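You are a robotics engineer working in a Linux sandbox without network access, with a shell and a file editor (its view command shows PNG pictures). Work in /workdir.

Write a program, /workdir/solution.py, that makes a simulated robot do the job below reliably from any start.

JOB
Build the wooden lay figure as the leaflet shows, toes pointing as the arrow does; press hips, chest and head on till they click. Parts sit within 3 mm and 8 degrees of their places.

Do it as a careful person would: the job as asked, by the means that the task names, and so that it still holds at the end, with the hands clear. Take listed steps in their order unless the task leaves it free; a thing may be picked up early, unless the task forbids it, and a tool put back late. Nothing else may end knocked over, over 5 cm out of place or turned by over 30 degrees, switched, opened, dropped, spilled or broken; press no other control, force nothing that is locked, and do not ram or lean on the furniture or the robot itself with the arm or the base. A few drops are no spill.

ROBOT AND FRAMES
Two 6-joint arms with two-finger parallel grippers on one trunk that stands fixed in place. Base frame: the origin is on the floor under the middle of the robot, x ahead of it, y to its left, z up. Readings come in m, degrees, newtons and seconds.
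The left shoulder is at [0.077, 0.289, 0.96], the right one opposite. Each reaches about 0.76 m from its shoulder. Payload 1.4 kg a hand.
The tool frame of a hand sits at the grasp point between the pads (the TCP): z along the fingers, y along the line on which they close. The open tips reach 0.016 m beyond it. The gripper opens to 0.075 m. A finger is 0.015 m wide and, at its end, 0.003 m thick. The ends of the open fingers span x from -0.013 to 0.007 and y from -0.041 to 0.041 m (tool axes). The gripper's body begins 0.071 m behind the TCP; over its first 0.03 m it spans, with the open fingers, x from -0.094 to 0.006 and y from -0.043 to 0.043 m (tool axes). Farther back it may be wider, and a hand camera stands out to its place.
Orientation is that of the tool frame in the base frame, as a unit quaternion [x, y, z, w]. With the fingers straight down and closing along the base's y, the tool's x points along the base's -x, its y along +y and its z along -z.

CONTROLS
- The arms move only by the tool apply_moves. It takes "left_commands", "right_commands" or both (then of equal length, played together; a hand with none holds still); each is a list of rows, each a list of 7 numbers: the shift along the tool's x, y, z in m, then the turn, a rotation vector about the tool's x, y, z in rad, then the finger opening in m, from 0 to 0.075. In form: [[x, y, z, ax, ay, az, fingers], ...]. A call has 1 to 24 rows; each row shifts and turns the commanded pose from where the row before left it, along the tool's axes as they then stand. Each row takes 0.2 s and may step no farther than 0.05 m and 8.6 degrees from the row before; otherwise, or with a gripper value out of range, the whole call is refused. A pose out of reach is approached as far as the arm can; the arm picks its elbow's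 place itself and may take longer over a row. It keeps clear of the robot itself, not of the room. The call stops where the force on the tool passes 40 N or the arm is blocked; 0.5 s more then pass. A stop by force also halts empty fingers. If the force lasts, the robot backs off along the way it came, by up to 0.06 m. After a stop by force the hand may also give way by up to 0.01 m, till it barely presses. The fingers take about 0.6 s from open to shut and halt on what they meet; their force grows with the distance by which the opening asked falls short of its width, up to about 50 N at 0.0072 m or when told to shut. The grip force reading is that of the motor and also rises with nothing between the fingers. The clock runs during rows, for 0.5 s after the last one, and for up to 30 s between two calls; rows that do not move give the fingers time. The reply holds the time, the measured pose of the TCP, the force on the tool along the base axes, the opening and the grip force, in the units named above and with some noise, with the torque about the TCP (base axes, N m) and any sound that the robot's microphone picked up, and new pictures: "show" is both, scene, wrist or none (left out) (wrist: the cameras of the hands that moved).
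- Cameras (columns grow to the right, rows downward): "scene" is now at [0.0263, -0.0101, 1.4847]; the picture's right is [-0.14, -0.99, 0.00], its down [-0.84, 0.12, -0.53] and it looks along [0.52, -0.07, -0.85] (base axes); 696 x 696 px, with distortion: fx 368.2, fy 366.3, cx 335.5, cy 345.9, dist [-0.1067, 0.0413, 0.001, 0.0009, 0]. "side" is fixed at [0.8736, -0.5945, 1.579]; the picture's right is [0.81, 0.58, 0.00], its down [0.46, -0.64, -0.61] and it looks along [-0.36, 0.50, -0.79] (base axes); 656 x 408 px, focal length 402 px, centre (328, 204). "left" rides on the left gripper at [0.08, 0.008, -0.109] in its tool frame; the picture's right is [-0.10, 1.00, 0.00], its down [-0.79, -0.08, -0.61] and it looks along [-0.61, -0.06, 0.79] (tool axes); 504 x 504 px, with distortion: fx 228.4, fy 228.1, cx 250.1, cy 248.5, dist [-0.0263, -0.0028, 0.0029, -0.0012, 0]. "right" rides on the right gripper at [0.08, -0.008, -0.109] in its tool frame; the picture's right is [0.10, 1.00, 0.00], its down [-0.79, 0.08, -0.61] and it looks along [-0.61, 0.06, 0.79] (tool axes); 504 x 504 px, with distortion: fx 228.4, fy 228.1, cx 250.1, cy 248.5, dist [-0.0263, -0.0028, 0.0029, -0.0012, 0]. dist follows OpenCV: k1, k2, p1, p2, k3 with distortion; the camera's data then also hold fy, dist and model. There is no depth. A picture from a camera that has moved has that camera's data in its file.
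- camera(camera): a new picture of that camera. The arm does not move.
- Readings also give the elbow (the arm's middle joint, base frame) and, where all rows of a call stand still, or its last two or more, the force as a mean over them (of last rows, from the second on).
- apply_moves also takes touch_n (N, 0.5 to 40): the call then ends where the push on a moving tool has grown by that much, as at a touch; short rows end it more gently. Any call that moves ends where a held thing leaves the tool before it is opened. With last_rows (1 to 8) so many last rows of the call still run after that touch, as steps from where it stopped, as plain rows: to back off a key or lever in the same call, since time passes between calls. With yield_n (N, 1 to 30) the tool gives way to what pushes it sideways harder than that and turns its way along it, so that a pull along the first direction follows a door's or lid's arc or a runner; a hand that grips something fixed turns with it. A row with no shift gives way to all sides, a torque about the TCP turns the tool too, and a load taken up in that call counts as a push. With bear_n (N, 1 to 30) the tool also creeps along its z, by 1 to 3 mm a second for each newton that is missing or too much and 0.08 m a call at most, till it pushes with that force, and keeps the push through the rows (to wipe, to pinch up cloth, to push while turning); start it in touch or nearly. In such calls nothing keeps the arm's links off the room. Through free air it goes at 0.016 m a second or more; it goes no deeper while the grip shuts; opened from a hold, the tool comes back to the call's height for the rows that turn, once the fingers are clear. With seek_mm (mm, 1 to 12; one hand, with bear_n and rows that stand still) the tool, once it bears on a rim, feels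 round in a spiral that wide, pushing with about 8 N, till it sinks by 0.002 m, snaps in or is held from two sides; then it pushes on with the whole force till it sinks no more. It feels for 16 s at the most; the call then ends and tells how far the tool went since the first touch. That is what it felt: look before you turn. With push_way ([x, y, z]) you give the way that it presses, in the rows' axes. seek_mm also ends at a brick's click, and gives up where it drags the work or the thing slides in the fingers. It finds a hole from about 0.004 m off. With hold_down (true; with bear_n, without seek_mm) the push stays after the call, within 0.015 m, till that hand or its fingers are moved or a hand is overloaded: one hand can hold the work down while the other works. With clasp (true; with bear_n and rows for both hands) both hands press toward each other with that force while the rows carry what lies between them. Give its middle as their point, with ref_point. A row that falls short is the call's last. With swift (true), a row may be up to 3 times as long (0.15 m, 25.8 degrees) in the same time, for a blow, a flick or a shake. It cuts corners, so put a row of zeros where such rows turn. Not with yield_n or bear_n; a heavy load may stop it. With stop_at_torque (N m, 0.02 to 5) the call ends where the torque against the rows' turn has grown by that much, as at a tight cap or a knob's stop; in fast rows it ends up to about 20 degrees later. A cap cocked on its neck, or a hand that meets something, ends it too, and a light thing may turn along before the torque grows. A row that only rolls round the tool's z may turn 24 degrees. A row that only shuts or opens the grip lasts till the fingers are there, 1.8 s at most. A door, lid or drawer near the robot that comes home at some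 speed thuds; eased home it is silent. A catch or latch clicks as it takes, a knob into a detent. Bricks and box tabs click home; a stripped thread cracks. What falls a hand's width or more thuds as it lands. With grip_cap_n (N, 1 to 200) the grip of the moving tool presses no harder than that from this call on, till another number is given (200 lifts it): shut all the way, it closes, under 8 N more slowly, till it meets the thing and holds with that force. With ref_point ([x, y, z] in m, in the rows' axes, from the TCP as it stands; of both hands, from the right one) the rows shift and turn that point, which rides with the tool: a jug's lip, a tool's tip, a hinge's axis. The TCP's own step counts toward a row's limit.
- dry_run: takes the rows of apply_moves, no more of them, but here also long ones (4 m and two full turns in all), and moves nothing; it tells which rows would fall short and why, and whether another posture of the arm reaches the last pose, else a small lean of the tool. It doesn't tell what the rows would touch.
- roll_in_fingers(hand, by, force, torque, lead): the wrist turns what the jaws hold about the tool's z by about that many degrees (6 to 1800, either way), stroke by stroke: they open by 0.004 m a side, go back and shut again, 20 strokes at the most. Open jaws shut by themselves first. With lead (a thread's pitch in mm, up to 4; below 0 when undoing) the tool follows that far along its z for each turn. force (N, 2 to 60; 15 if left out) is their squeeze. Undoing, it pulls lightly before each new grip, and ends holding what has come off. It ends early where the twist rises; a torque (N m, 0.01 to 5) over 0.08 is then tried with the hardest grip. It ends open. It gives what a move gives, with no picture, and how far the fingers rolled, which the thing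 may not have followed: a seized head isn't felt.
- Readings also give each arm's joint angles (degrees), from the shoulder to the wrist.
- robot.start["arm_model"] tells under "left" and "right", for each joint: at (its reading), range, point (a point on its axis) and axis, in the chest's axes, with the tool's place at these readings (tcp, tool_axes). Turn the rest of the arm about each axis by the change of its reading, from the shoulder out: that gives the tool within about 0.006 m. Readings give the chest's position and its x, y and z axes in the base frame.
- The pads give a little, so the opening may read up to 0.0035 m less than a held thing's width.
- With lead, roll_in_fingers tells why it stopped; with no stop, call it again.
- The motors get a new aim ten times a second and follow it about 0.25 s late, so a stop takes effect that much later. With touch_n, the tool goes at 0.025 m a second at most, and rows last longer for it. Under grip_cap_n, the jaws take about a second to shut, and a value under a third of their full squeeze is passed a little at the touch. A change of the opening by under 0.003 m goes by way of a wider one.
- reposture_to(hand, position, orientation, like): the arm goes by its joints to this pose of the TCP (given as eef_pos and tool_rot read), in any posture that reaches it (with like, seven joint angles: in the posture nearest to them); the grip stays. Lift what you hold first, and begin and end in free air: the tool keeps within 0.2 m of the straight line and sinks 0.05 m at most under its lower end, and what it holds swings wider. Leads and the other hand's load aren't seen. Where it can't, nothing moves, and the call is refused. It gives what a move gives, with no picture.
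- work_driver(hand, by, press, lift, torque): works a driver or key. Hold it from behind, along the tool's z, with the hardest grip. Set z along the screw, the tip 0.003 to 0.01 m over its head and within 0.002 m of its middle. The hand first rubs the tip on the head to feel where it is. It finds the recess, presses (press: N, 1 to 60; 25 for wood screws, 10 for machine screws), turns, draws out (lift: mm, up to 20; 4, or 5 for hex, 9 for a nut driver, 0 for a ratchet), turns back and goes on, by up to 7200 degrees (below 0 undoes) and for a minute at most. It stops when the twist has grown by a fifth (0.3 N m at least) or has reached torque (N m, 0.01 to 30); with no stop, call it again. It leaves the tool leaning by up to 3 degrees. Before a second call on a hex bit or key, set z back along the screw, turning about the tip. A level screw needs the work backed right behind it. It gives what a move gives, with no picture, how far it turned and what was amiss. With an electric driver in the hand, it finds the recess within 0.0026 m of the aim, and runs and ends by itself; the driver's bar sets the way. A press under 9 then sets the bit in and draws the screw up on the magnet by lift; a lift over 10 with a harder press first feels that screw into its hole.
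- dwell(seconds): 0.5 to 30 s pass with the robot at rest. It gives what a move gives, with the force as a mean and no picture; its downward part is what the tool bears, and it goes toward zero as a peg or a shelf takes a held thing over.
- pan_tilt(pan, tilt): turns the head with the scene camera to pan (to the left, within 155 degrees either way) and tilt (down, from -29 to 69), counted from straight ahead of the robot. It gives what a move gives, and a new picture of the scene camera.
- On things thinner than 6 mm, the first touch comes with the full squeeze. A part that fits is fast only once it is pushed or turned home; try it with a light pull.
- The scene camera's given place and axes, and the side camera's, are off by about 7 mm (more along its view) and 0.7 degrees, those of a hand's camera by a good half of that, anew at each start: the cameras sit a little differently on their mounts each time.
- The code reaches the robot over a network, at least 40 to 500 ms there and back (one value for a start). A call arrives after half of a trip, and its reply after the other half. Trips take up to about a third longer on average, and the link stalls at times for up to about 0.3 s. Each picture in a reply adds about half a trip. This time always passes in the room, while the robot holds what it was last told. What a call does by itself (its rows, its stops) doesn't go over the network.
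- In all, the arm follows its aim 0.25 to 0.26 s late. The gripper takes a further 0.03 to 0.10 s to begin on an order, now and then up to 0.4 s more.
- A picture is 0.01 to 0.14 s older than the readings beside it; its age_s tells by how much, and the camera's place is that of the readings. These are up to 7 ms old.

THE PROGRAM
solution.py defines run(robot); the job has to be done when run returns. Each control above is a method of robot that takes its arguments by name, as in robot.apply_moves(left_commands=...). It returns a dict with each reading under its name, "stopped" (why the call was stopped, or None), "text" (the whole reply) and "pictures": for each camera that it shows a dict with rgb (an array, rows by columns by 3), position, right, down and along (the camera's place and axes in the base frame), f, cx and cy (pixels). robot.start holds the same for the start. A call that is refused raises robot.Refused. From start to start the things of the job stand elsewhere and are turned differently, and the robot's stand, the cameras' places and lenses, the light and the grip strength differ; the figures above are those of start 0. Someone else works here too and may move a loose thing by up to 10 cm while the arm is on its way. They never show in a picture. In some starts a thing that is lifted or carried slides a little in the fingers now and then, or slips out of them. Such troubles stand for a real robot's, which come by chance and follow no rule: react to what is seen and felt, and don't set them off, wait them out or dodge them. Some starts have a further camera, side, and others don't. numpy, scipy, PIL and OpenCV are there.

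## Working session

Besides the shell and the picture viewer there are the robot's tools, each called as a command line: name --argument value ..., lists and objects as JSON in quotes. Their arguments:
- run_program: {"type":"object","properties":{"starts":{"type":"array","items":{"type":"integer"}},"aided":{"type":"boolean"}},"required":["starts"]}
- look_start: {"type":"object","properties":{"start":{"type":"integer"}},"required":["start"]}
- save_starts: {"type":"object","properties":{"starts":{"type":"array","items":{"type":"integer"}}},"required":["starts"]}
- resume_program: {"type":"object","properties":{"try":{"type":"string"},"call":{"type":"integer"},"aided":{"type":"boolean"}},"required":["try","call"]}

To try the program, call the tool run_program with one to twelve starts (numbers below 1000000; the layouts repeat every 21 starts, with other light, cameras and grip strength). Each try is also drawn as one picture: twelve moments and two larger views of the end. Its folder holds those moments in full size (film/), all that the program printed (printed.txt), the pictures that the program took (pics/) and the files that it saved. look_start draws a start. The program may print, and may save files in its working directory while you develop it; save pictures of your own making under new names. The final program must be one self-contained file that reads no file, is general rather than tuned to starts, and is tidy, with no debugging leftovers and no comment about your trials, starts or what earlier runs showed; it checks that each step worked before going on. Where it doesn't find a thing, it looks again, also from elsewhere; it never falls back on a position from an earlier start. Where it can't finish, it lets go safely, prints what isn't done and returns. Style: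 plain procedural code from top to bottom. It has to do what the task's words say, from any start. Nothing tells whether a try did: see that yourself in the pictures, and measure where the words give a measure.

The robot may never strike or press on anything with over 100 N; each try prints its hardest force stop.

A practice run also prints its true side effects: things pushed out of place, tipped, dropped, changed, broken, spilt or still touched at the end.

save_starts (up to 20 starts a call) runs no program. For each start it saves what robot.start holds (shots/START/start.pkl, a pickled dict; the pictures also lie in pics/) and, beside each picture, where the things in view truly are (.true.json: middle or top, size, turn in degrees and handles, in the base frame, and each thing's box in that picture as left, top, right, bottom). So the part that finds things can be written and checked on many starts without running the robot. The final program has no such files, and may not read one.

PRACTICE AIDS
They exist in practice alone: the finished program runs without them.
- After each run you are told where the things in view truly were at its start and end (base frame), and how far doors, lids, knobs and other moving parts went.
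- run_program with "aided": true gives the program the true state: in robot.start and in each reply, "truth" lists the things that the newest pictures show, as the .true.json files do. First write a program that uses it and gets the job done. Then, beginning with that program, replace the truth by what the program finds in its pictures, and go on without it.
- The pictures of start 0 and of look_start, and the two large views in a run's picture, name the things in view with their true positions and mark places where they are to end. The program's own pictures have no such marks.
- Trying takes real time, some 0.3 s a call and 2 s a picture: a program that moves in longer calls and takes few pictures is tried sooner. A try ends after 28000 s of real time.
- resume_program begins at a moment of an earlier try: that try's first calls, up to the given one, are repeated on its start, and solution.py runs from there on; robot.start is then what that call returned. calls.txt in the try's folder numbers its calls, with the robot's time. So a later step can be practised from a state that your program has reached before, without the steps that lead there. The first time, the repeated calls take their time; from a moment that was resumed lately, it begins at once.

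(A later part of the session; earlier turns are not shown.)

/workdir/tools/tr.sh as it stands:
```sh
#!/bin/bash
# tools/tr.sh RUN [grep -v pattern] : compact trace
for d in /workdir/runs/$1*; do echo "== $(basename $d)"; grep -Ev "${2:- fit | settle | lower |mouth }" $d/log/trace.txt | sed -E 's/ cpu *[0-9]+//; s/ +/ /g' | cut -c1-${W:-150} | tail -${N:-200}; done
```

run_program --starts '[0,1,2,3,4,5,6,7,9]'

```text
start 0: the program ran to its end; ended at 2580 s after 1138 calls; force stops 0; side effects: none; picture: runs/026_start0/film.png
truly, at the start (base frame, m): figure stand middle [0.558, 0.063, 0.82], turned 174.0 degrees; waist ball middle [0.474, -0.109, 0.746], turned 147.0 degrees; wooden foot middle [0.448, 0.022, 0.745], turned -137.0 degrees; wooden shin middle [0.455, 0.082, 0.763], turned 85.0 degrees; knee ball middle [0.453, -0.067, 0.746], turned 142.0 degrees; wooden thigh middle [0.462, 0.282, 0.766], turned -128.0 degrees; wooden upper arm middle [0.402, -0.265, 0.76], turned 102.0 degrees; wooden forearm middle [0.68, -0.273, 0.756], turned 101.0 degrees; wooden hand middle [0.734, -0.27, 0.753], turned -39.0 degrees; wooden foot middle [0.625, -0.253, 0.745], turned -4.0 degrees; wooden shin middle [0.697, -0.132, 0.763], turned 93.0 degrees; knee ball middle [0.388, -0.069, 0.746], turned 2.0 degrees; wooden thigh middle [0.468, 0.19, 0.766], turned 153.0 degrees; wooden upper arm middle [0.405, -0.353, 0.76], turned 118.0 degrees; wooden forearm middle [0.412, -0.099, 0.756], turned 77.0 degrees; wooden hand middle [0.754, -0.302, 0.753], turned 118.0 degrees
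truly, at the end (base frame, m): figure stand middle [0.544, -0.02, 0.82], turned 86.0 degrees; waist ball middle [0.544, -0.02, 0.926], turned 172.0 degrees; wooden foot middle [0.555, -0.003, 0.765], turned 87.0 degrees; wooden shin middle [0.543, -0.038, 0.796], turned 63.0 degrees; knee ball middle [0.542, -0.038, 0.828], turned 138.0 degrees; wooden thigh middle [0.545, -0.002, 0.862], turned -162.0 degrees; wooden upper arm middle [0.548, 0.027, 1.002], turned 159.0 degrees; wooden forearm middle [0.538, -0.085, 1.036], turned 167.0 degrees; wooden hand middle [0.552, 0.06, 1.064], turned -88.0 degrees; wooden foot middle [0.552, -0.038, 0.765], turned 88.0 degrees; wooden shin middle [0.545, -0.002, 0.796], turned 63.0 degrees; knee ball middle [0.545, -0.002, 0.828], turned 18.0 degrees; wooden thigh middle [0.542, -0.038, 0.862], turned 138.0 degrees; wooden upper arm middle [0.54, -0.067, 1.002], turned 171.0 degrees; wooden forearm middle [0.55, 0.045, 1.036], turned 2.0 degrees; wooden hand middle [0.766, -0.328, 0.745], turned -82.0 degrees
Setback: the fingers did not shut on the foot
Setback: the fingers did not shut on the foot
Setback: the fingers did not shut on the foot
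Setback: the fingers did not shut on the foot
Setback: the right arm did not arrive
Setback: the left arm cannot reach
Setback: the fingers did not shut on the hand
Setback: no grip takes the forearm to its place
Setback: no grip takes the forearm to its place
Setback: the right arm cannot reach
Setback: no grip takes the hand to its place
Setback: no grip takes the hand to its place
Setback: no grip takes the hand to its place
Setback: stopped in row 5 (left hand): the held thing left the tool; the commanded pose is now the measured one
Setback: no grip takes the hand to its place
Setback: no grip takes the hand to its place
Setback: no grip takes the hand to its place
Setback: no grip takes the hand to its place
Not done: a hand is not on

start 1: the program ran to its end; ended at 2160 s after 825 calls; force stops 0; side effects: lf hips on the floor; lf waist on the floor; lf chest on the floor; lf head on the floor; picture: runs/026_start1/film.png
truly, at the start (base frame, m): figure stand middle [0.575, -0.018, 0.82], turned -118.0 degrees; waist ball middle [0.43, -0.415, 0.746], turned -123.0 degrees; wooden foot middle [0.364, 0.337, 0.745], turned 2.0 degrees; wooden shin middle [0.574, 0.261, 0.763], turned -66.0 degrees; knee ball middle [0.566, 0.458, 0.738], turned -22.0 degrees; wooden thigh middle [0.566, 0.326, 0.766], turned -45.0 degrees; wooden upper arm middle [0.548, 0.119, 0.76], turned -164.0 degrees; wooden forearm middle [0.549, -0.16, 0.756], turned -51.0 degrees; wooden hand middle [0.357, -0.266, 0.753], turned -50.0 degrees; wooden foot middle [0.474, 0.161, 0.745], turned 123.0 degrees; wooden shin middle [0.379, 0.281, 0.763], turned 111.0 degrees; knee ball middle [0.446, 0.052, 0.746], turned -21.0 degrees; wooden thigh middle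 [0.609, 0.177, 0.766], turned -75.0 degrees; wooden upper arm middle [0.724, -0.326, 0.76], turned 118.0 degrees; wooden forearm middle [0.35, -0.112, 0.756], turned 35.0 degrees; wooden hand middle [0.672, -0.486, 0.745], turned -120.0 degrees
truly, at the end (base frame, m): figure stand middle [0.407, -0.037, 0.82], turned -93.0 degrees; waist ball middle [0.276, -0.368, 0.016], turned -11.0 degrees; wooden foot middle [0.398, -0.018, 0.765], turned -94.0 degrees; wooden shin middle [0.408, -0.019, 0.796], turned -112.0 degrees; knee ball middle [0.408, -0.019, 0.828], turned -58.0 degrees; wooden thigh middle [0.408, -0.019, 0.862], turned -95.0 degrees; wooden upper arm middle [0.548, 0.119, 0.76], turned -164.0 degrees; wooden forearm middle [0.55, -0.16, 0.756], turned -51.0 degrees; wooden hand middle [0.357, -0.266, 0.753], turned -50.0 degrees; wooden foot middle [0.397, -0.055, 0.765], turned -93.0 degrees; wooden shin middle [0.406, -0.055, 0.796], turned 80.0 degrees; knee ball middle [0.406, -0.055, 0.828], turned 35.0 degrees; wooden thigh middle [0.406, -0.054, 0.862], turned -150.0 degrees; wooden upper arm middle [0.724, -0.326, 0.76], turned 118.0 degrees; wooden forearm middle [0.35, -0.112, 0.756], turned 35.0 degrees; wooden hand middle [0.672, -0.486, 0.745], turned -120.0 degrees
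Setback: the knee did not find its rod
Setback: the chest is not where it should be
Setback: the hips is not where it should be
Setback: the chest is not where it should be
Setback: the chest is not where it should be
Setback: the hips is not where it should be
Setback: the hips is not where it should be
Setback: the hips is not where it should be
Setback: the hips is not where it should be
Not done: a upper arm is not on; a upper arm is not on; a forearm is not on; a forearm is not on; a hand is not on; a hand is not on; a joint of the trunk has not clicked

start 2: the program ran to its end; ended at 1794 s after 774 calls; force stops 0; side effects: none; picture: runs/026_start2/film.png
truly, at the start (base frame, m): figure stand middle [0.514, 0.058, 0.82], turned 91.0 degrees; waist ball middle [0.436, -0.446, 0.746], turned -164.0 degrees; wooden foot middle [0.394, 0.12, 0.745], turned -19.0 degrees; wooden shin middle [0.56, -0.121, 0.763], turned 167.0 degrees; knee ball middle [0.647, 0.018, 0.746], turned -37.0 degrees; wooden thigh middle [0.451, 0.373, 0.766], turned -96.0 degrees; wooden upper arm middle [0.42, 0.04, 0.76], turned -8.0 degrees; wooden forearm middle [0.424, -0.233, 0.756], turned 115.0 degrees; wooden hand middle [0.49, -0.269, 0.753], turned -87.0 degrees; wooden foot middle [0.562, 0.404, 0.738], turned 52.0 degrees; wooden shin middle [0.369, -0.088, 0.763], turned -92.0 degrees; knee ball middle [0.633, 0.185, 0.746], turned -139.0 degrees; wooden thigh middle [0.5, 0.345, 0.766], turned -166.0 degrees; wooden upper arm middle [0.549, -0.36, 0.76], turned 122.0 degrees; wooden forearm middle [0.592, -0.39, 0.756], turned -147.0 degrees; wooden hand middle [0.508, -0.349, 0.753], turned -103.0 degrees
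truly, at the end (base frame, m): figure stand middle [0.472, -0.039, 0.82], turned 90.0 degrees; waist ball middle [0.472, -0.038, 0.926], turned -127.0 degrees; wooden foot middle [0.481, -0.021, 0.765], turned 90.0 degrees; wooden shin middle [0.472, -0.057, 0.796], turned -172.0 degrees; knee ball middle [0.472, -0.057, 0.828], turned -5.0 degrees; wooden thigh middle [0.471, -0.021, 0.862], turned -146.0 degrees; wooden upper arm middle [0.471, 0.008, 1.002], turned 19.0 degrees; wooden forearm middle [0.47, 0.026, 1.036], turned 155.0 degrees; wooden hand middle [0.469, 0.041, 1.064], turned -94.0 degrees; wooden foot middle [0.48, -0.057, 0.765], turned 90.0 degrees; wooden shin middle [0.472, -0.021, 0.796], turned -70.0 degrees; knee ball middle [0.472, -0.02, 0.828], turned -157.0 degrees; wooden thigh middle [0.471, -0.057, 0.862], turned -160.0 degrees; wooden upper arm middle [0.473, -0.086, 1.002], turned 133.0 degrees; wooden forearm middle [0.473, -0.104, 1.036], turned -139.0 degrees; wooden hand middle [0.474, -0.119, 1.064], turned -89.0 degrees
Setback: the foot slipped out of the fingers
Setback: the foot did not find its rod
The figure is built.

start 3: the program ran to its end; ended at 1899 s after 705 calls; force stops 0; side effects: none; picture: runs/026_start3/film.png
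truly, at the start (base frame, m): figure stand middle [0.382, 0.083, 0.82], turned 122.0 degrees; waist ball middle [0.471, -0.385, 0.737], turned -104.0 degrees; wooden foot middle [0.414, 0.261, 0.745], turned 38.0 degrees; wooden shin middle [0.342, 0.338, 0.763], turned 146.0 degrees; knee ball middle [0.515, 0.175, 0.746], turned -32.0 degrees; wooden thigh middle [0.332, 0.434, 0.766], turned -179.0 degrees; wooden upper arm middle [0.477, -0.272, 0.76], turned 81.0 degrees; wooden forearm middle [0.608, 0.072, 0.756], turned 152.0 degrees; wooden hand middle [0.401, -0.193, 0.753], turned -153.0 degrees; wooden foot middle [0.385, -0.048, 0.745], turned -98.0 degrees; wooden shin middle [0.643, 0.026, 0.763], turned -112.0 degrees; knee ball middle [0.618, 0.193, 0.746], turned -89.0 degrees; wooden thigh middle [0.55, 0.41, 0.766], turned 49.0 degrees; wooden upper arm middle [0.324, -0.214, 0.76], turned -150.0 degrees; wooden forearm middle [0.581, 0.025, 0.756], turned -139.0 degrees; wooden hand middle [0.589, -0.323, 0.753], turned -57.0 degrees
truly, at the end (base frame, m): figure stand middle [0.451, 0.027, 0.82], turned 92.0 degrees; waist ball middle [0.451, 0.028, 0.926], turned -58.0 degrees; wooden foot middle [0.46, 0.01, 0.765], turned 92.0 degrees; wooden shin middle [0.451, 0.009, 0.796], turned 97.0 degrees; knee ball middle [0.45, 0.045, 0.828], turned -66.0 degrees; wooden thigh middle [0.45, 0.045, 0.862], turned 70.0 degrees; wooden upper arm middle [0.452, -0.02, 1.002], turned 94.0 degrees; wooden forearm middle [0.448, 0.092, 1.036], turned 170.0 degrees; wooden hand middle [0.447, 0.108, 1.064], turned -90.0 degrees; wooden foot middle [0.459, 0.046, 0.765], turned 91.0 degrees; wooden shin middle [0.45, 0.045, 0.796], turned -110.0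 degrees; knee ball middle [0.451, 0.009, 0.828], turned -51.0 degrees; wooden thigh middle [0.452, 0.009, 0.862], turned -58.0 degrees; wooden upper arm middle [0.449, 0.074, 1.002], turned -88.0 degrees; wooden forearm middle [0.453, -0.038, 1.036], turned 179.0 degrees; wooden hand middle [0.454, -0.053, 1.064], turned -90.0 degrees
The figure is built.

start 4: the program ran to its end; ended at 2232 s after 993 calls; force stops 0; side effects: lf upper arm0 on the floor; lf hand1 is still touched; picture: runs/026_start4/film.png
truly, at the start (base frame, m): figure stand middle [0.459, 0.073, 0.82], turned 74.0 degrees; waist ball middle [0.411, -0.097, 0.746], turned 137.0 degrees; wooden foot middle [0.537, 0.434, 0.745], turned -142.0 degrees; wooden shin middle [0.563, 0.289, 0.763], turned -63.0 degrees; knee ball middle [0.629, 0.289, 0.746], turned -112.0 degrees; wooden thigh middle [0.451, 0.247, 0.766], turned -4.0 degrees; wooden upper arm middle [0.504, -0.277, 0.76], turned 117.0 degrees; wooden forearm middle [0.474, -0.096, 0.756], turned 98.0 degrees; wooden hand middle [0.406, -0.266, 0.753], turned -75.0 degrees; wooden foot middle [0.35, 0.101, 0.745], turned -159.0 degrees; wooden shin middle [0.426, 0.431, 0.763], turned 138.0 degrees; knee ball middle [0.589, 0.112, 0.746], turned 59.0 degrees; wooden thigh middle [0.596, 0.156, 0.766], turned -170.0 degrees; wooden upper arm middle [0.539, -0.457, 0.751], turned -54.0 degrees; wooden forearm middle [0.411, -0.37, 0.756], turned 164.0 degrees; wooden hand middle [0.367, -0.233, 0.753], turned -165.0 degrees
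truly, at the end (base frame, m): figure stand middle [0.418, -0.002, 0.82], turned 92.0 degrees; waist ball middle [0.189, 0.007, 0.062], turned -32.0 degrees; wooden foot middle [0.426, 0.015, 0.765], turned 87.0 degrees; wooden shin middle [0.417, 0.016, 0.796], turned -111.0 degrees; knee ball middle [0.417, 0.016, 0.828], turned -171.0 degrees; wooden thigh middle [0.418, -0.021, 0.862], turned -36.0 degrees; wooden upper arm middle [0.442, 0.195, 0.007], turned 74.0 degrees; wooden forearm middle [0.139, 0.086, 0.052], turned -173.0 degrees; wooden hand middle [0.406, -0.266, 0.753], turned -75.0 degrees; wooden foot middle [0.427, -0.02, 0.765], turned 90.0 degrees; wooden shin middle [0.418, -0.021, 0.796], turned 174.0 degrees; knee ball middle [0.418, -0.02, 0.828], turned -45.0 degrees; wooden thigh middle [0.417, 0.015, 0.862], turned 157.0 degrees; wooden upper arm middle [0.178, -0.049, 0.053], turned -139.0 degrees; wooden forearm middle [0.206, -0.024, 0.052], turned -37.0 degrees; wooden hand middle [-0.02, -0.153, 0.862], turned 39.0 degrees
Setback: the foot did not find its rod
Setback: the foot slipped out of the fingers
Setback: the foot is not where it should be
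Setback: the hips is not where it should be
Setback: the hips is not where it should be
Setback: the hips is not where it should be
Setback: the hips is not where it should be
Setback: the hips is not where it should be
Setback: the hips is not where it should be
Setback: the chest is not where it should be
Setback: the hips is not where it should be
Not done: a hand is not on; a hand may not sit right; a joint of the trunk has not clicked

start 5: the program ran to its end; ended at 1804 s after 817 calls; force stops 0; side effects: lf hand0 on the floor; picture: runs/026_start5/film.png
truly, at the start (base frame, m): figure stand middle [0.485, 0.029, 0.82], turned -90.0 degrees; waist ball middle [0.532, -0.351, 0.746], turned 179.0 degrees; wooden foot middle [0.543, 0.254, 0.745], turned -79.0 degrees; wooden shin middle [0.578, 0.314, 0.763], turned 178.0 degrees; knee ball middle [0.38, 0.015, 0.746], turned -175.0 degrees; wooden thigh middle [0.414, 0.421, 0.766], turned 19.0 degrees; wooden upper arm middle [0.419, 0.12, 0.76], turned 82.0 degrees; wooden forearm middle [0.528, 0.127, 0.756], turned 102.0 degrees; wooden hand middle [0.321, -0.36, 0.753], turned 163.0 degrees; wooden foot middle [0.325, 0.112, 0.745], turned -27.0 degrees; wooden shin middle [0.572, 0.081, 0.763], turned -75.0 degrees; knee ball middle [0.52, 0.423, 0.746], turned 94.0 degrees; wooden thigh middle [0.584, 0.163, 0.766], turned -25.0 degrees; wooden upper arm middle [0.499, -0.271, 0.76], turned 131.0 degrees; wooden forearm middle [0.597, -0.009, 0.756], turned -7.0 degrees; wooden hand middle [0.647, -0.426, 0.745], turned -82.0 degrees
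truly, at the end (base frame, m): figure stand middle [0.485, 0.027, 0.82], turned -90.0 degrees; waist ball middle [0.49, 0.027, 0.926], turned -137.0 degrees; wooden foot middle [0.476, 0.045, 0.765], turned -91.0 degrees; wooden shin middle [0.485, 0.045, 0.796], turned 146.0 degrees; knee ball middle [0.485, 0.009, 0.828], turned -173.0 degrees; wooden thigh middle [0.485, 0.044, 0.862], turned -59.0 degrees; wooden upper arm middle [0.503, 0.074, 1.0], turned 87.0 degrees; wooden forearm middle [0.509, 0.092, 1.034], turned 130.0 degrees; wooden foot middle [0.476, 0.008, 0.765], turned -86.0 degrees; wooden shin middle [0.485, 0.008, 0.796], turned -46.0 degrees; knee ball middle [0.484, 0.045, 0.828], turned 23.0 degrees; wooden thigh middle [0.485, 0.009, 0.862], turned -2.0 degrees; wooden upper arm middle [0.504, -0.02, 1.0], turned 115.0 degrees; wooden forearm middle [0.51, -0.038, 1.034], turned -42.0 degrees; wooden hand middle [0.516, -0.053, 1.062], turned -76.0 degrees; hip block middle [0.489, 0.027, 0.918], turned 90.0 degrees
Setback: the left arm cannot reach
Setback: there is no place to put the hand down
Setback: there is no place to put the hand down
Setback: there is no place to put the hand down
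Setback: there is no place to put the hand down
Setback: there is no place to put the hand down
Setback: there is no place to put the hand down
Setback: there is no place to put the hand down
Setback: there is no place to put the hand down
Setback: there is no place to put the hand down
Setback: there is no place to put the hand down
Not done: a hand is not on; a hand may not sit right; a joint of the trunk has not clicked

start 6: the program ran to its end; ended at 2045 s after 801 calls; force stops 0; side effects: none; picture: runs/026_start6/film.png
truly, at the start (base frame, m): figure stand middle [0.558, -0.068, 0.82], turned 162.0 degrees; waist ball middle [0.647, -0.532, 0.746], turned -32.0 degrees; wooden foot middle [0.385, -0.038, 0.745], turned 140.0 degrees; wooden shin middle [0.385, -0.22, 0.763], turned -125.0 degrees; knee ball middle [0.419, 0.228, 0.746], turned -2.0 degrees; wooden thigh middle [0.517, 0.077, 0.766], turned -39.0 degrees; wooden upper arm middle [0.401, -0.139, 0.76], turned -21.0 degrees; wooden forearm middle [0.498, -0.456, 0.756], turned -111.0 degrees; wooden hand middle [0.441, -0.54, 0.753], turned 59.0 degrees; wooden foot middle [0.398, 0.146, 0.745], turned -155.0 degrees; wooden shin middle [0.566, 0.068, 0.763], turned 169.0 degrees; knee ball middle [0.363, 0.099, 0.746], turned -110.0 degrees; wooden thigh middle [0.445, 0.273, 0.766], turned -54.0 degrees; wooden upper arm middle [0.447, -0.586, 0.751], turned 173.0 degrees; wooden forearm middle [0.677, -0.474, 0.756], turned -54.0 degrees; wooden hand middle [0.634, -0.256, 0.753], turned 158.0 degrees
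truly, at the end (base frame, m): figure stand middle [0.467, -0.004, 0.82], turned 88.0 degrees; waist ball middle [0.467, -0.004, 0.926], turned 5.0 degrees; wooden foot middle [0.476, -0.022, 0.765], turned 90.0 degrees; wooden shin middle [0.467, -0.022, 0.796], turned -69.0 degrees; knee ball middle [0.468, 0.013, 0.828], turned -28.0 degrees; wooden thigh middle [0.467, -0.022, 0.862], turned 2.0 degrees; wooden upper arm middle [0.469, 0.043, 1.002], turned -21.0 degrees; wooden forearm middle [0.47, 0.061, 1.036], turned -15.0 degrees; wooden hand middle [0.464, -0.085, 1.064], turned 86.0 degrees; wooden foot middle [0.477, 0.014, 0.765], turned 88.0 degrees; wooden shin middle [0.468, 0.013, 0.796], turned 152.0 degrees; knee ball middle [0.467, -0.022, 0.828], turned -114.0 degrees; wooden thigh middle [0.468, 0.013, 0.862], turned -101.0 degrees; wooden upper arm middle [0.465, -0.051, 1.002], turned -157.0 degrees; wooden forearm middle [0.465, -0.07, 1.036], turned 2.0 degrees; wooden hand middle [0.471, 0.076, 1.064], turned -91.0 degrees
Setback: the foot did not find its rod
The figure is built.

start 7: the program ran to its end; ended at 1983 s after 867 calls; force stops 0; side effects: none; picture: runs/026_start7/film.png
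truly, at the start (base frame, m): figure stand middle [0.507, 0.035, 0.82], turned 57.0 degrees; waist ball middle [0.332, 0.095, 0.746], turned 135.0 degrees; wooden foot middle [0.365, 0.011, 0.745], turned 136.0 degrees; wooden shin middle [0.516, 0.219, 0.763], turned 141.0 degrees; knee ball middle [0.451, 0.264, 0.746], turned 29.0 degrees; wooden thigh middle [0.589, 0.191, 0.766], turned 168.0 degrees; wooden upper arm middle [0.378, 0.072, 0.76], turned 89.0 degrees; wooden forearm middle [0.34, -0.212, 0.756], turned -135.0 degrees; wooden hand middle [0.557, -0.408, 0.745], turned -132.0 degrees; wooden foot middle [0.314, 0.327, 0.745], turned -13.0 degrees; wooden shin middle [0.57, 0.316, 0.763], turned -28.0 degrees; knee ball middle [0.491, 0.466, 0.737], turned -51.0 degrees; wooden thigh middle [0.437, 0.206, 0.766], turned -93.0 degrees; wooden upper arm middle [0.47, -0.216, 0.76], turned 94.0 degrees; wooden forearm middle [0.638, -0.298, 0.756], turned -4.0 degrees; wooden hand middle [0.533, -0.141, 0.753], turned 54.0 degrees
truly, at the end (base frame, m): figure stand middle [0.451, -0.019, 0.82], turned 88.0 degrees; waist ball middle [0.45, -0.019, 0.926], turned 88.0 degrees; wooden foot middle [0.46, -0.036, 0.765], turned 92.0 degrees; wooden shin middle [0.451, -0.037, 0.796], turned 67.0 degrees; knee ball middle [0.451, -0.001, 0.828], turned -69.0 degrees; wooden thigh middle [0.451, -0.001, 0.862], turned 135.0 degrees; wooden upper arm middle [0.45, -0.066, 1.002], turned 40.0 degrees; wooden forearm middle [0.453, 0.046, 1.036], turned -89.0 degrees; wooden hand middle [0.448, -0.1, 1.064], turned -95.0 degrees; wooden foot middle [0.46, -0.002, 0.765], turned 90.0 degrees; wooden shin middle [0.452, -0.001, 0.796], turned -58.0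 degrees; knee ball middle [0.451, -0.037, 0.828], turned -60.0 degrees; wooden thigh middle [0.45, -0.037, 0.862], turned -108.0 degrees; wooden upper arm middle [0.452, 0.028, 1.002], turned 138.0 degrees; wooden forearm middle [0.449, -0.084, 1.036], turned -3.0 degrees; wooden hand middle [0.453, 0.061, 1.064], turned 87.0 degrees
Setback: the fingers did not shut on the foot
Setback: the mounted foot cannot be gripped
The figure is built.

start 9: the program ran to its end; ended at 2200 s after 897 calls; force stops 0; side effects: lf forearm1 on the floor; lf hand1 on the floor; picture: runs/026_start9/film.png
truly, at the start (base frame, m): figure stand middle [0.499, 0.048, 0.82], turned -172.0 degrees; waist ball middle [0.326, -0.368, 0.746], turned -107.0 degrees; wooden foot middle [0.348, -0.017, 0.745], turned 179.0 degrees; wooden shin middle [0.56, 0.196, 0.763], turned 52.0 degrees; knee ball middle [0.378, 0.195, 0.746], turned 43.0 degrees; wooden thigh middle [0.543, 0.336, 0.766], turned -105.0 degrees; wooden upper arm middle [0.365, 0.081, 0.76], turned -66.0 degrees; wooden forearm middle [0.446, -0.328, 0.756], turned -170.0 degrees; wooden hand middle [0.47, -0.447, 0.745], turned -160.0 degrees; wooden foot middle [0.333, 0.314, 0.745], turned -51.0 degrees; wooden shin middle [0.507, 0.148, 0.763], turned -111.0 degrees; knee ball middle [0.551, 0.413, 0.746], turned -5.0 degrees; wooden thigh middle [0.595, 0.296, 0.766], turned 106.0 degrees; wooden upper arm middle [0.537, -0.167, 0.76], turned 28.0 degrees; wooden forearm middle [0.355, -0.122, 0.756], turned -143.0 degrees; wooden hand middle [0.633, -0.092, 0.753], turned 81.0 degrees
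truly, at the end (base frame, m): figure stand middle [0.447, 0.008, 0.82], turned -88.0 degrees; waist ball middle [0.352, 0.033, 0.756], turned -110.0 degrees; wooden foot middle [0.438, 0.026, 0.765], turned -89.0 degrees; wooden shin middle [0.446, 0.026, 0.796], turned 23.0 degrees; knee ball middle [0.447, -0.011, 0.828], turned 10.0 degrees; wooden thigh middle [0.446, 0.026, 0.862], turned -157.0 degrees; wooden upper arm middle [0.27, 0.107, 0.768], turned 58.0 degrees; wooden forearm middle [0.18, -0.135, 0.052], turned -133.0 degrees; wooden hand middle [0.47, -0.447, 0.745], turned -160.0 degrees; wooden foot middle [0.44, -0.006, 0.765], turned -126.0 degrees; wooden shin middle [0.447, -0.01, 0.796], turned -86.0 degrees; knee ball middle [0.446, 0.026, 0.828], turned -72.0 degrees; wooden thigh middle [0.447, -0.01, 0.862], turned 126.0 degrees; wooden upper arm middle [0.256, 0.0, 0.742], turned 110.0 degrees; wooden forearm middle [-0.041, 0.274, 0.006], turned -53.0 degrees; wooden hand middle [0.284, -0.207, 0.006], turned 166.0 degrees
Setback: the foot is not where it should be
Setback: the foot is not where it should be
Setback: the chest is not where it should be
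Setback: the hips is not where it should be
Setback: the hips is not where it should be
Setback: the chest is not where it should be
Setback: the hips is not where it should be
Setback: the hips is not where it should be
Setback: the hips is not where it should be
Setback: the hips is not where it should be
Not done: a foot may not sit right; a hand is not on; a hand may not sit right; a joint of the trunk has not clicked
```

```bash
cd /workdir; for s in 0 1 2 3 4 5 6 7 9; do tail -1 runs/026_start$s/log/trace.txt; done; N=400 W=170 tools/tr.sh 026_start1 " fit | lower |mouth | found | aim | miss" | tail -90
```

```text
[1138   2580s cpu 209] end; real 3262 MB 277
[ 825   2159s cpu 170] end; real 2380 MB 272
[ 774   1794s cpu 217] end; real 2072 MB 256
[ 705   1899s cpu 145] end; real 1903 MB 257
[ 993   2232s cpu 201] end; real 2754 MB 282
[ 817   1804s cpu 150] end; real 2114 MB 258
[ 801   2044s cpu 157] end; real 2207 MB 258
[ 867   1983s cpu 175] end; real 2330 MB 270
[ 897   2200s cpu 177] end; real 2428 MB 273
[ 711 1858s] stock knee 0.0 0.0
[ 711 1858s] stock thigh 0.0 0.0
[ 711 1858s] stock shin 0.0 0.0
[ 711 1858s] stock knee 0.0 0.0
[ 711 1858s] stock thigh 0.0 0.0
[ 713 1860s] press chest seat [0.406, -0.045, 0.934]
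[ 713 1860s] press with right [ 0.04 90. 30. 6.72]
[ 716 1870s] SETBACK the chest is not where it should be
[ 716 1870s] CAUGHT the chest is not where it should be
[ 716 1870s] recover
[ 717 1874s] take_stock 
[ 719 1880s] stock hips 5.0 0.0
[ 719 1880s] stock waist 0.0 0.0
[ 719 1880s] stock chest 18.0 0.0
[ 719 1880s] stock head 11.0 0.0
[ 719 1880s] stock shin 0.0 0.0
[ 719 1880s] stock knee 0.0 0.0
[ 719 1880s] stock thigh 0.0 0.0
[ 719 1880s] stock shin 0.0 0.0
[ 719 1880s] stock knee 0.0 0.0
[ 719 1880s] stock thigh 0.0 0.0
[ 756 1973s] press head seat [0.407, -0.045, 0.987]
[ 756 1973s] press with left [ 0. 45. 35. 5.01]
[ 759 1984s] SETBACK the chest is not where it should be
[ 759 1984s] CAUGHT the chest is not where it should be
[ 759 1984s] recover
[ 760 1986s] take_stock 
[ 762 1992s] stock hips 5.0 0.0
[ 762 1992s] stock waist 0.0 0.0
[ 762 1992s] stock chest 18.0 0.0
[ 762 1992s] stock head 11.0 0.0
[ 762 1992s] stock shin 0.0 0.0
[ 762 1992s] stock knee 0.0 0.0
[ 762 1992s] stock thigh 0.0 0.0
[ 762 1992s] stock shin 0.0 0.0
[ 762 1992s] stock knee 0.0 0.0
[ 762 1992s] stock thigh 0.0 0.0
[ 764 1994s] press hips seat [0.405, -0.045, 0.89]
[ 764 1994s] press with right [ 0.07 90. 65. 9.96]
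[ 767 2003s] SETBACK the hips is not where it should be
[ 767 2003s] CAUGHT the hips is not where it should be
[ 767 2003s] recover
[ 767 2003s] take_stock 
[ 769 2010s] stock hips 5.0 0.0
[ 769 2010s] stock waist 0.0 0.0
[ 769 2010s] stock chest 18.0 0.0
[ 769 2010s] stock head 11.0 0.0
[ 769 2010s] stock shin 0.0 0.0
[ 769 2010s] stock knee 0.0 0.0
[ 769 2010s] stock thigh 0.0 0.0
[ 769 2010s] stock shin 0.0 0.0
[ 769 2010s] stock knee 0.0 0.0
[ 769 2010s] stock thigh 0.0 0.0
[ 771 2013s] press chest seat [0.406, -0.045, 0.934]
[ 771 2013s] press with right [ 0.04 90. 30. 6.71]
[ 774 2023s] SETBACK the hips is not where it should be
[ 774 2023s] CAUGHT the hips is not where it should be
[ 774 2023s] recover
[ 775 2027s] take_stock 
[ 777 2032s] stock hips 5.0 0.0
[ 777 2032s] stock waist 0.0 0.0
[ 777 2032s] stock chest 18.0 0.0
[ 777 2032s] stock head 11.0 0.0
[ 777 2032s] stock shin 0.0 0.0
[ 777 2032s] stock knee 0.0 0.0
[ 777 2032s] stock thigh 0.0 0.0
[ 777 2032s] stock shin 0.0 0.0
[ 777 2032s] stock knee 0.0 0.0
[ 777 2032s] stock thigh 0.0 0.0
[ 813 2123s] press head seat [0.407, -0.045, 0.987]
[ 813 2123s] press with left [ 0. 45. 35. 5.01]
[ 816 2134s] SETBACK the hips is not where it should be
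[ 816 2134s] CAUGHT the hips is not where it should be
[ 816 2134s] recover
[ 817 2136s] take_stock 
[ 819 2141s] stock hips 5.0 0.0
[ 819 2141s] stock waist 0.0 0.0
[ 819 2141s] stock chest 18.0 0.0
[ 819 2141s] stock head 11.0 0.0
[ 819 2141s] stock shin 0.0 0.0
[ 819 2141s] stock knee 0.0 0.0
[ 819 2141s] stock thigh 0.0 0.0
[ 819 2141s] stock shin 0.0 0.0
[ 819 2141s] stock knee 0.0 0.0
[ 819 2141s] stock thigh 0.0 0.0
[ 821 2144s] press hips seat [0.405, -0.045, 0.89]
[ 821 2144s] press with right [ 0.07 90. 65. 9.96]
[ 824 2153s] SETBACK the hips is not where it should be
[ 824 2153s] CAUGHT the hips is not where it should be
[ 825 2159s] end; real 2380 MB 272
```

View /workdir/runs/026_start3/film.png

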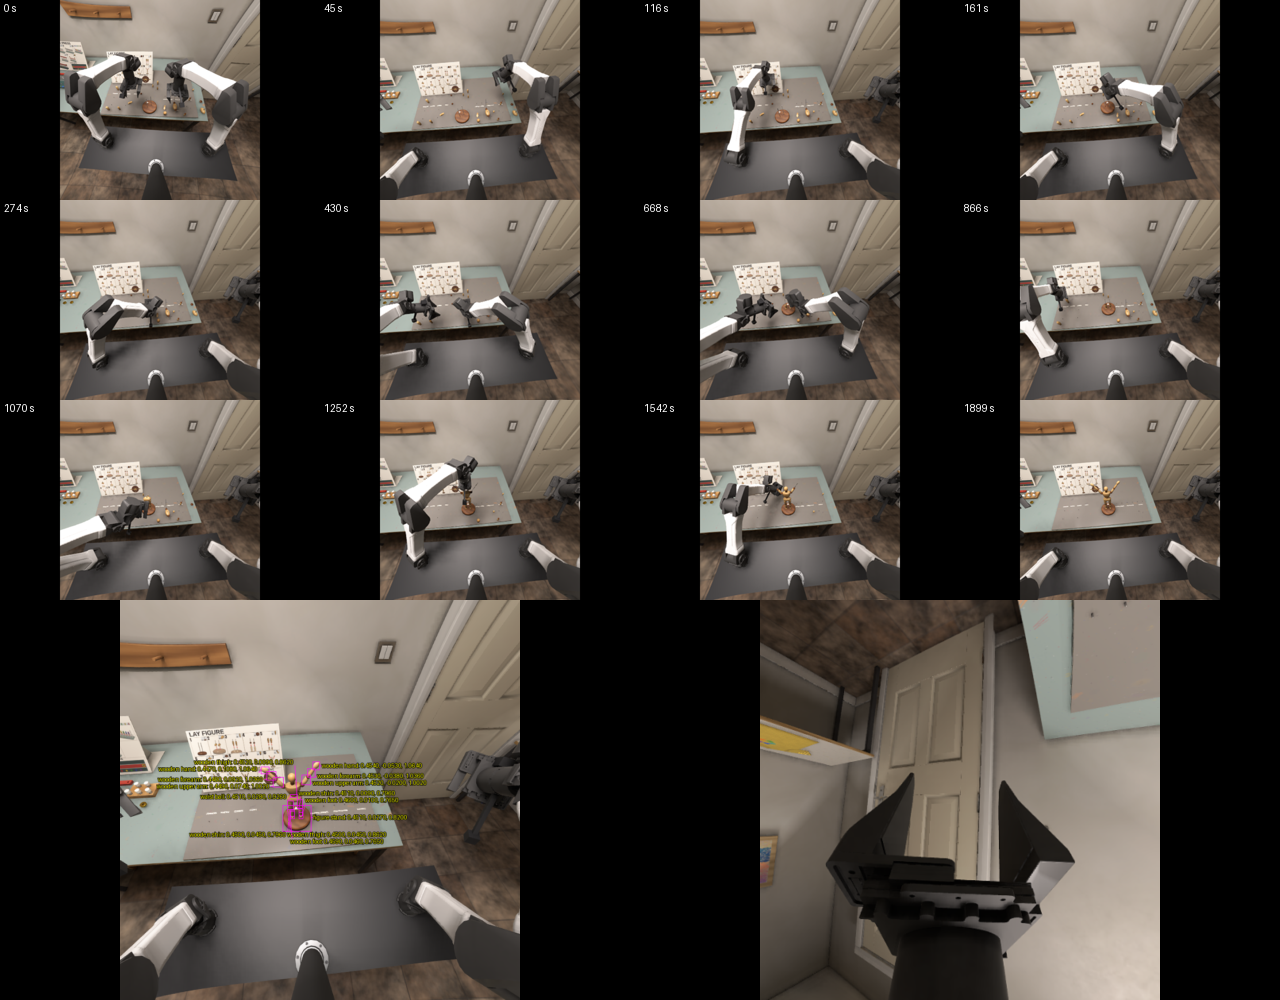

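```bash
cd /workdir; f(){ grep -Ev "stock| found | aim | miss" runs/026_start$1/log/trace.txt | sed -E 's/ cpu *[0-9]+//; s/ +/ /g' | cut -c1-170; }; f 1 | awk '/pick hips/{p=1} p' | head -120
```

```text
[ 467 1231s] pick hips@[0.462, -0.258, 0.739] lean0 right cost 1.3 tilt 15
[ 470 1246s] fit r hips 68/0.85
[ 473 1254s] fit r hips 70/0.81
[ 479 1267s] fit r hips 58/0.95 open 5.0
[ 479 1267s] thread hips@[0.458, -0.26, 0.765] lean2 hips seat [0.405, -0.046, 0.889]
[ 482 1275s] fit l+r hips 87/1.00 stand 126/0.83 open 5.0
[ 485 1282s] fit l+r hips 87/1.00 stand 125/0.86 open 5.0
[ 487 1287s] lower [ 9.37 -0.47 0.65 10.35] [1.3, 1.4, 0.6]
[ 488 1290s] lower [ 4. 0.04 -0.34 4.41] [0.7, 0.1, 0.5]
[ 489 1291s] fit l+r hips 73/0.99 stand 125/0.84 open 5.0
[ 489 1291s] mouth [-0.16 0.35 -8.44]
[ 489 1291s] seat hips@[0.406, -0.045, 0.894] lean0 hips seat [0.405, -0.045, 0.889] 
[ 490 1294s] push 1.5 [ 0.51 -0.92 1.09]
[ 494 1301s] fit l+r hips 83/0.95 stand 123/0.82 hips 83/0.95
[ 494 1301s] seated hips [ 0.93 -0.33]
[ 494 1301s] press hips seat [0.405, -0.045, 0.889]
[ 494 1301s] press with right [ 0.01 90. 15. 2.14]
[ 498 1312s] fit r stand 56/0.93 hips 47/0.96
[ 500 1317s] fit r stand 56/0.95 hips 47/0.96
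[ 502 1323s] press 0 [-0.49 0.19 0.31] [1.9, 0.7, 2.2]
[ 503 1323s] ['heard: snap'] None
[ 503 1325s] press 2 [-0.15 0.14 -1.01] [0.6, 2.2, 4.3]
[ 507 1334s] fit r stand 55/0.93 hips 47/0.96
[ 507 1334s] pick waist@[0.421, -0.422, 0.74] lean0 right cost 2.0 tilt 22
[ 509 1340s] fit r waist 39/0.92
[ 512 1347s] fit r waist 46/0.96
[ 517 1358s] fit r waist 36/1.00 open 23.8
[ 517 1358s] thread waist@[0.422, -0.423, 0.765] lean3 waist seat [0.405, -0.046, 0.919]
[ 520 1366s] fit l+r waist 50/1.00 stand 87/0.92 hips 72/0.94 open 23.8
[ 523 1373s] fit l+r waist 45/1.00 stand 92/0.96 hips 73/0.95 open 23.8
[ 526 1380s] lower [21.29 0.32 -0.5 20.9 ] [1.0, 1.7, 0.2]
[ 527 1383s] lower [17. -0.01 -0.34 17.73] [1.6, 0.0, 1.1]
[ 528 1384s] fit l+r waist 42/1.00 stand 94/0.96 hips 66/0.97 open 23.8
[ 528 1384s] mouth [ 0.12 -0.41 -8.57]
[ 528 1384s] seat waist@[0.405, -0.046, 0.937] lean0 waist seat [0.405, -0.046, 0.919] 
[ 529 1388s] lower [ 2. 0.13 -0.18 4.11] [0.1, 0.1, 0.5]
[ 532 1393s] fit l+r waist 27/0.93 stand 104/0.94 hips 47/1.00
[ 532 1393s] seated waist [-0.74 -0. ]
[ 532 1393s] pick chest@[0.605, -0.413, 0.739] lean0 right cost 3.1 tilt 22
[ 535 1404s] fit r chest 80/0.96
[ 538 1414s] fit r chest 76/0.88
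[ 544 1427s] fit r chest 70/0.93 open 3.8
[ 544 1427s] thread chest@[0.603, -0.411, 0.762] lean1 chest seat [0.406, -0.046, 0.933]
[ 547 1437s] fit l+r chest 133/0.96 stand 98/0.93 hips 52/0.98 open 3.9
[ 550 1444s] fit l+r chest 127/0.96 stand 102/0.93 hips 50/1.00 open 3.9
[ 552 1449s] lower [12.91 0.17 0.14 12.2 ] [1.4, 0.1, 0.7]
[ 553 1451s] lower [ 8.11 -0.03 -0.23 8.89] [1.0, 0.5, 0.1]
[ 554 1454s] lower [ 3.3 -0.29 -0.18 2.22] [2.6, 2.0, 1.2]
[ 555 1455s] fit l+r chest 112/0.97 stand 104/0.93 hips 50/1.00 open 3.9
[ 555 1455s] mouth [ -0.02 -0.1 -10.45]
[ 555 1455s] seat chest@[0.406, -0.046, 0.935] lean1 chest seat [0.406, -0.046, 0.933] 
[ 559 1463s] fit l+r chest 117/0.97 stand 106/0.92 hips 44/1.00 chest 117/0.97
[ 559 1463s] seated chest [0.97 0.5 ]
[ 559 1463s] press chest seat [0.406, -0.046, 0.933]
[ 559 1463s] press with right [ 0.01 90. 25. 2.9 ]
[ 563 1473s] fit r stand 32/1.00 hips 29/1.00 chest 84/0.98
[ 565 1478s] fit r stand 29/1.00 hips 30/1.00 chest 88/0.98
[ 567 1483s] press 0 [-0.47 1.38 1.03] [0.6, 0.9, 3.0]
[ 568 1483s] ['heard: snap'] None
[ 568 1486s] press 2 [-0.55 1.31 -0.07] [3.5, 4.6, 5.4]
[ 572 1495s] fit r stand 33/1.00 hips 28/1.00 chest 82/0.96
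[ 572 1495s] pick head@[0.683, -0.273, 0.738] lean0 right cost 3.0 tilt 38
[ 574 1503s] fit r head 59/0.98
[ 577 1510s] fit r head 75/0.91
[ 582 1520s] fit r head 54/1.00 open 25.0
[ 582 1520s] thread head@[0.679, -0.274, 0.758] lean1 head seat [0.406, -0.046, 0.987]
[ 585 1529s] fit l+r head 80/1.00 stand 15/1.00 hips 49/1.00 chest 129/0.95 open 25.0
[ 588 1536s] fit l+r head 80/0.99 stand 17/1.00 hips 52/1.00 chest 131/0.95 open 25.0
[ 590 1541s] lower [10.34 -0.84 0.18 12.03] [1.2, 0.7, 1.4]
[ 591 1543s] lower [ 6.17 -0.3 0.05 8.35] [1.7, 0.0, 1.7]
[ 592 1546s] lower [ 2. -0.2 0.47 7.42] [0.2, 0.1, 1.6]
[ 593 1547s] fit l+r head 66/1.00 stand 17/1.00 hips 52/1.00 chest 129/0.92 open 25.0
[ 593 1547s] mouth [-0.22 0.17 -3.45]
[ 593 1547s] seat head@[0.406, -0.045, 0.994] lean1 head seat [0.406, -0.046, 0.986] 
[ 594 1550s] push 1.5 [ 0.06 -0.31 7.16]
[ 595 1552s] push 3 [ 0.55 -0.07 6.58]
[ 596 1555s] push 4.5 [ 0.6 -0.17 4.67]
[ 600 1563s] fit l+r head 83/0.98 stand 20/1.00 hips 51/1.00 chest 116/0.97 head 83/0.98
[ 600 1563s] seated head [ 5.47 -0. ]
[ 600 1563s] press head seat [0.406, -0.046, 0.986]
[ 600 1563s] press with right [ 0. 135. 30. 3.16]
[ 604 1574s] fit r stand 19/1.00 hips 20/1.00 chest 54/0.98 head 37/1.00
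[ 606 1579s] fit r stand 17/1.00 hips 22/1.00 chest 58/0.97 head 42/1.00
[ 608 1585s] press 0 [-0.76 1.22 6.4 ] [-0.7, 0.6, 0.8]
[ 609 1587s] press 2 [-3.11 4.47 5.88] [3.3, 1.9, 6.2]
[ 610 1590s] press 4 [-2.54 3.9 5.11] [0.6, 0.8, 5.0]
[ 611 1593s] press 6 [-3.55 4.6 3.97] [0.4, -0.6, 6.1]
[ 612 1595s] press 8 [-5.38 5.43 2.69] [-3.2, -2.3, 4.3]
[ 613 1598s] press 10 [-7.79 7.03 1.94] [3.1, 2.1, 12.0]
[ 614 1598s] ['heard: pop'] None
[ 614 1601s] press 12 [ 21.1 -26.27 -41.83] [-0.4, -0.8, 0.4]
[ 618 1612s] fit r stand 22/1.00 hips 21/1.00 chest 57/0.96 head 36/1.00
[ 618 1612s] press hips seat [0.406, -0.046, 0.889]
[ 618 1612s] press with right [ 0.07 90. 65. 9.71]
[ 621 1619s] fit r stand 6/1.00 hips 45/1.00 chest 74/0.80 head 13/1.00
[ 623 1624s] fit r stand 3/1.00 hips 59/1.00 chest 77/0.78 head 0/0.00
[ 626 1632s] press 0 [0. 0.8 4.22] [-0.8, 3.0, 0.3]
[ 627 1632s] ['heard: snap'] None
[ 627 1635s] press 2 [-0.08 -0.63 2.57] [-0.8, -1.3, 2.9]
[ 631 1642s] fit r stand 7/1.00 hips 43/0.98 chest 78/0.81 head 7/1.00
[ 631 1642s] press chest seat [0.405, -0.045, 0.934]
[ 631 1642s] press with right [ 0.04 90. 25. 3.09]
[ 634 1652s] fit r stand 37/1.00 hips 28/1.00 chest 72/0.97 head 45/0.93
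[ 636 1657s] fit r stand 28/1.00 hips 30/1.00 chest 80/0.97 head 59/0.97
[ 638 1662s] press 0 [-0.86 0.23 0.03] [1.0, 1.2, 1.0]
[ 639 1665s] press 2 [-1.02 -0.21 -0.5 ] [-2.2, -1.2, -0.1]
[ 640 1667s] press 4 [-0.48 -0.19 -1.2 ] [0.1, 1.4, 4.2]
[ 641 1670s] press 6 [-1.08 -0.66 -1.86] [-0.2, -0.3, 6.2]
[ 642 1672s] press 8 [-0.97 -0.71 -2.38] [-1.6, -0.5, 7.5]
[ 643 1675s] press 10 [-0.44 -0.76 -2.98] [-3.0, -2.5, 7.2]
[ 644 1677s] press 12 [-0.64 -1.12 -3.48] [-3.3, -2.0, 8.9]
[ 645 1680s] press 14 [-1.63 -1.22 -3.7 ] [-0.6, 0.8, 14.9]
[ 646 1680s] ['heard: pop'] None
[ 646 1683s] press 16 [-0.45 0.48 -4.63] [-0.6, -0.8, 14.8]
[ 650 1693s] fit r stand 33/1.00 hips 30/1.00 chest 75/1.00 head 50/0.96
[ 650 1693s] press head seat [0.413, -0.047, 0.987]
[ 650 1693s] press with left [ 0. 45. 35. 5.3]
[ 654 1710s] fit l stand 13/1.00 hips 24/1.00 chest 61/0.98 head 37/1.00
[ 656 1715s] fit l stand 10/1.00 hips 24/1.00 chest 65/0.98 head 39/1.00
[ 658 1720s] press 0 [0.73 1.33 5.3 ] [-1.1, 1.1, 0.1]
```

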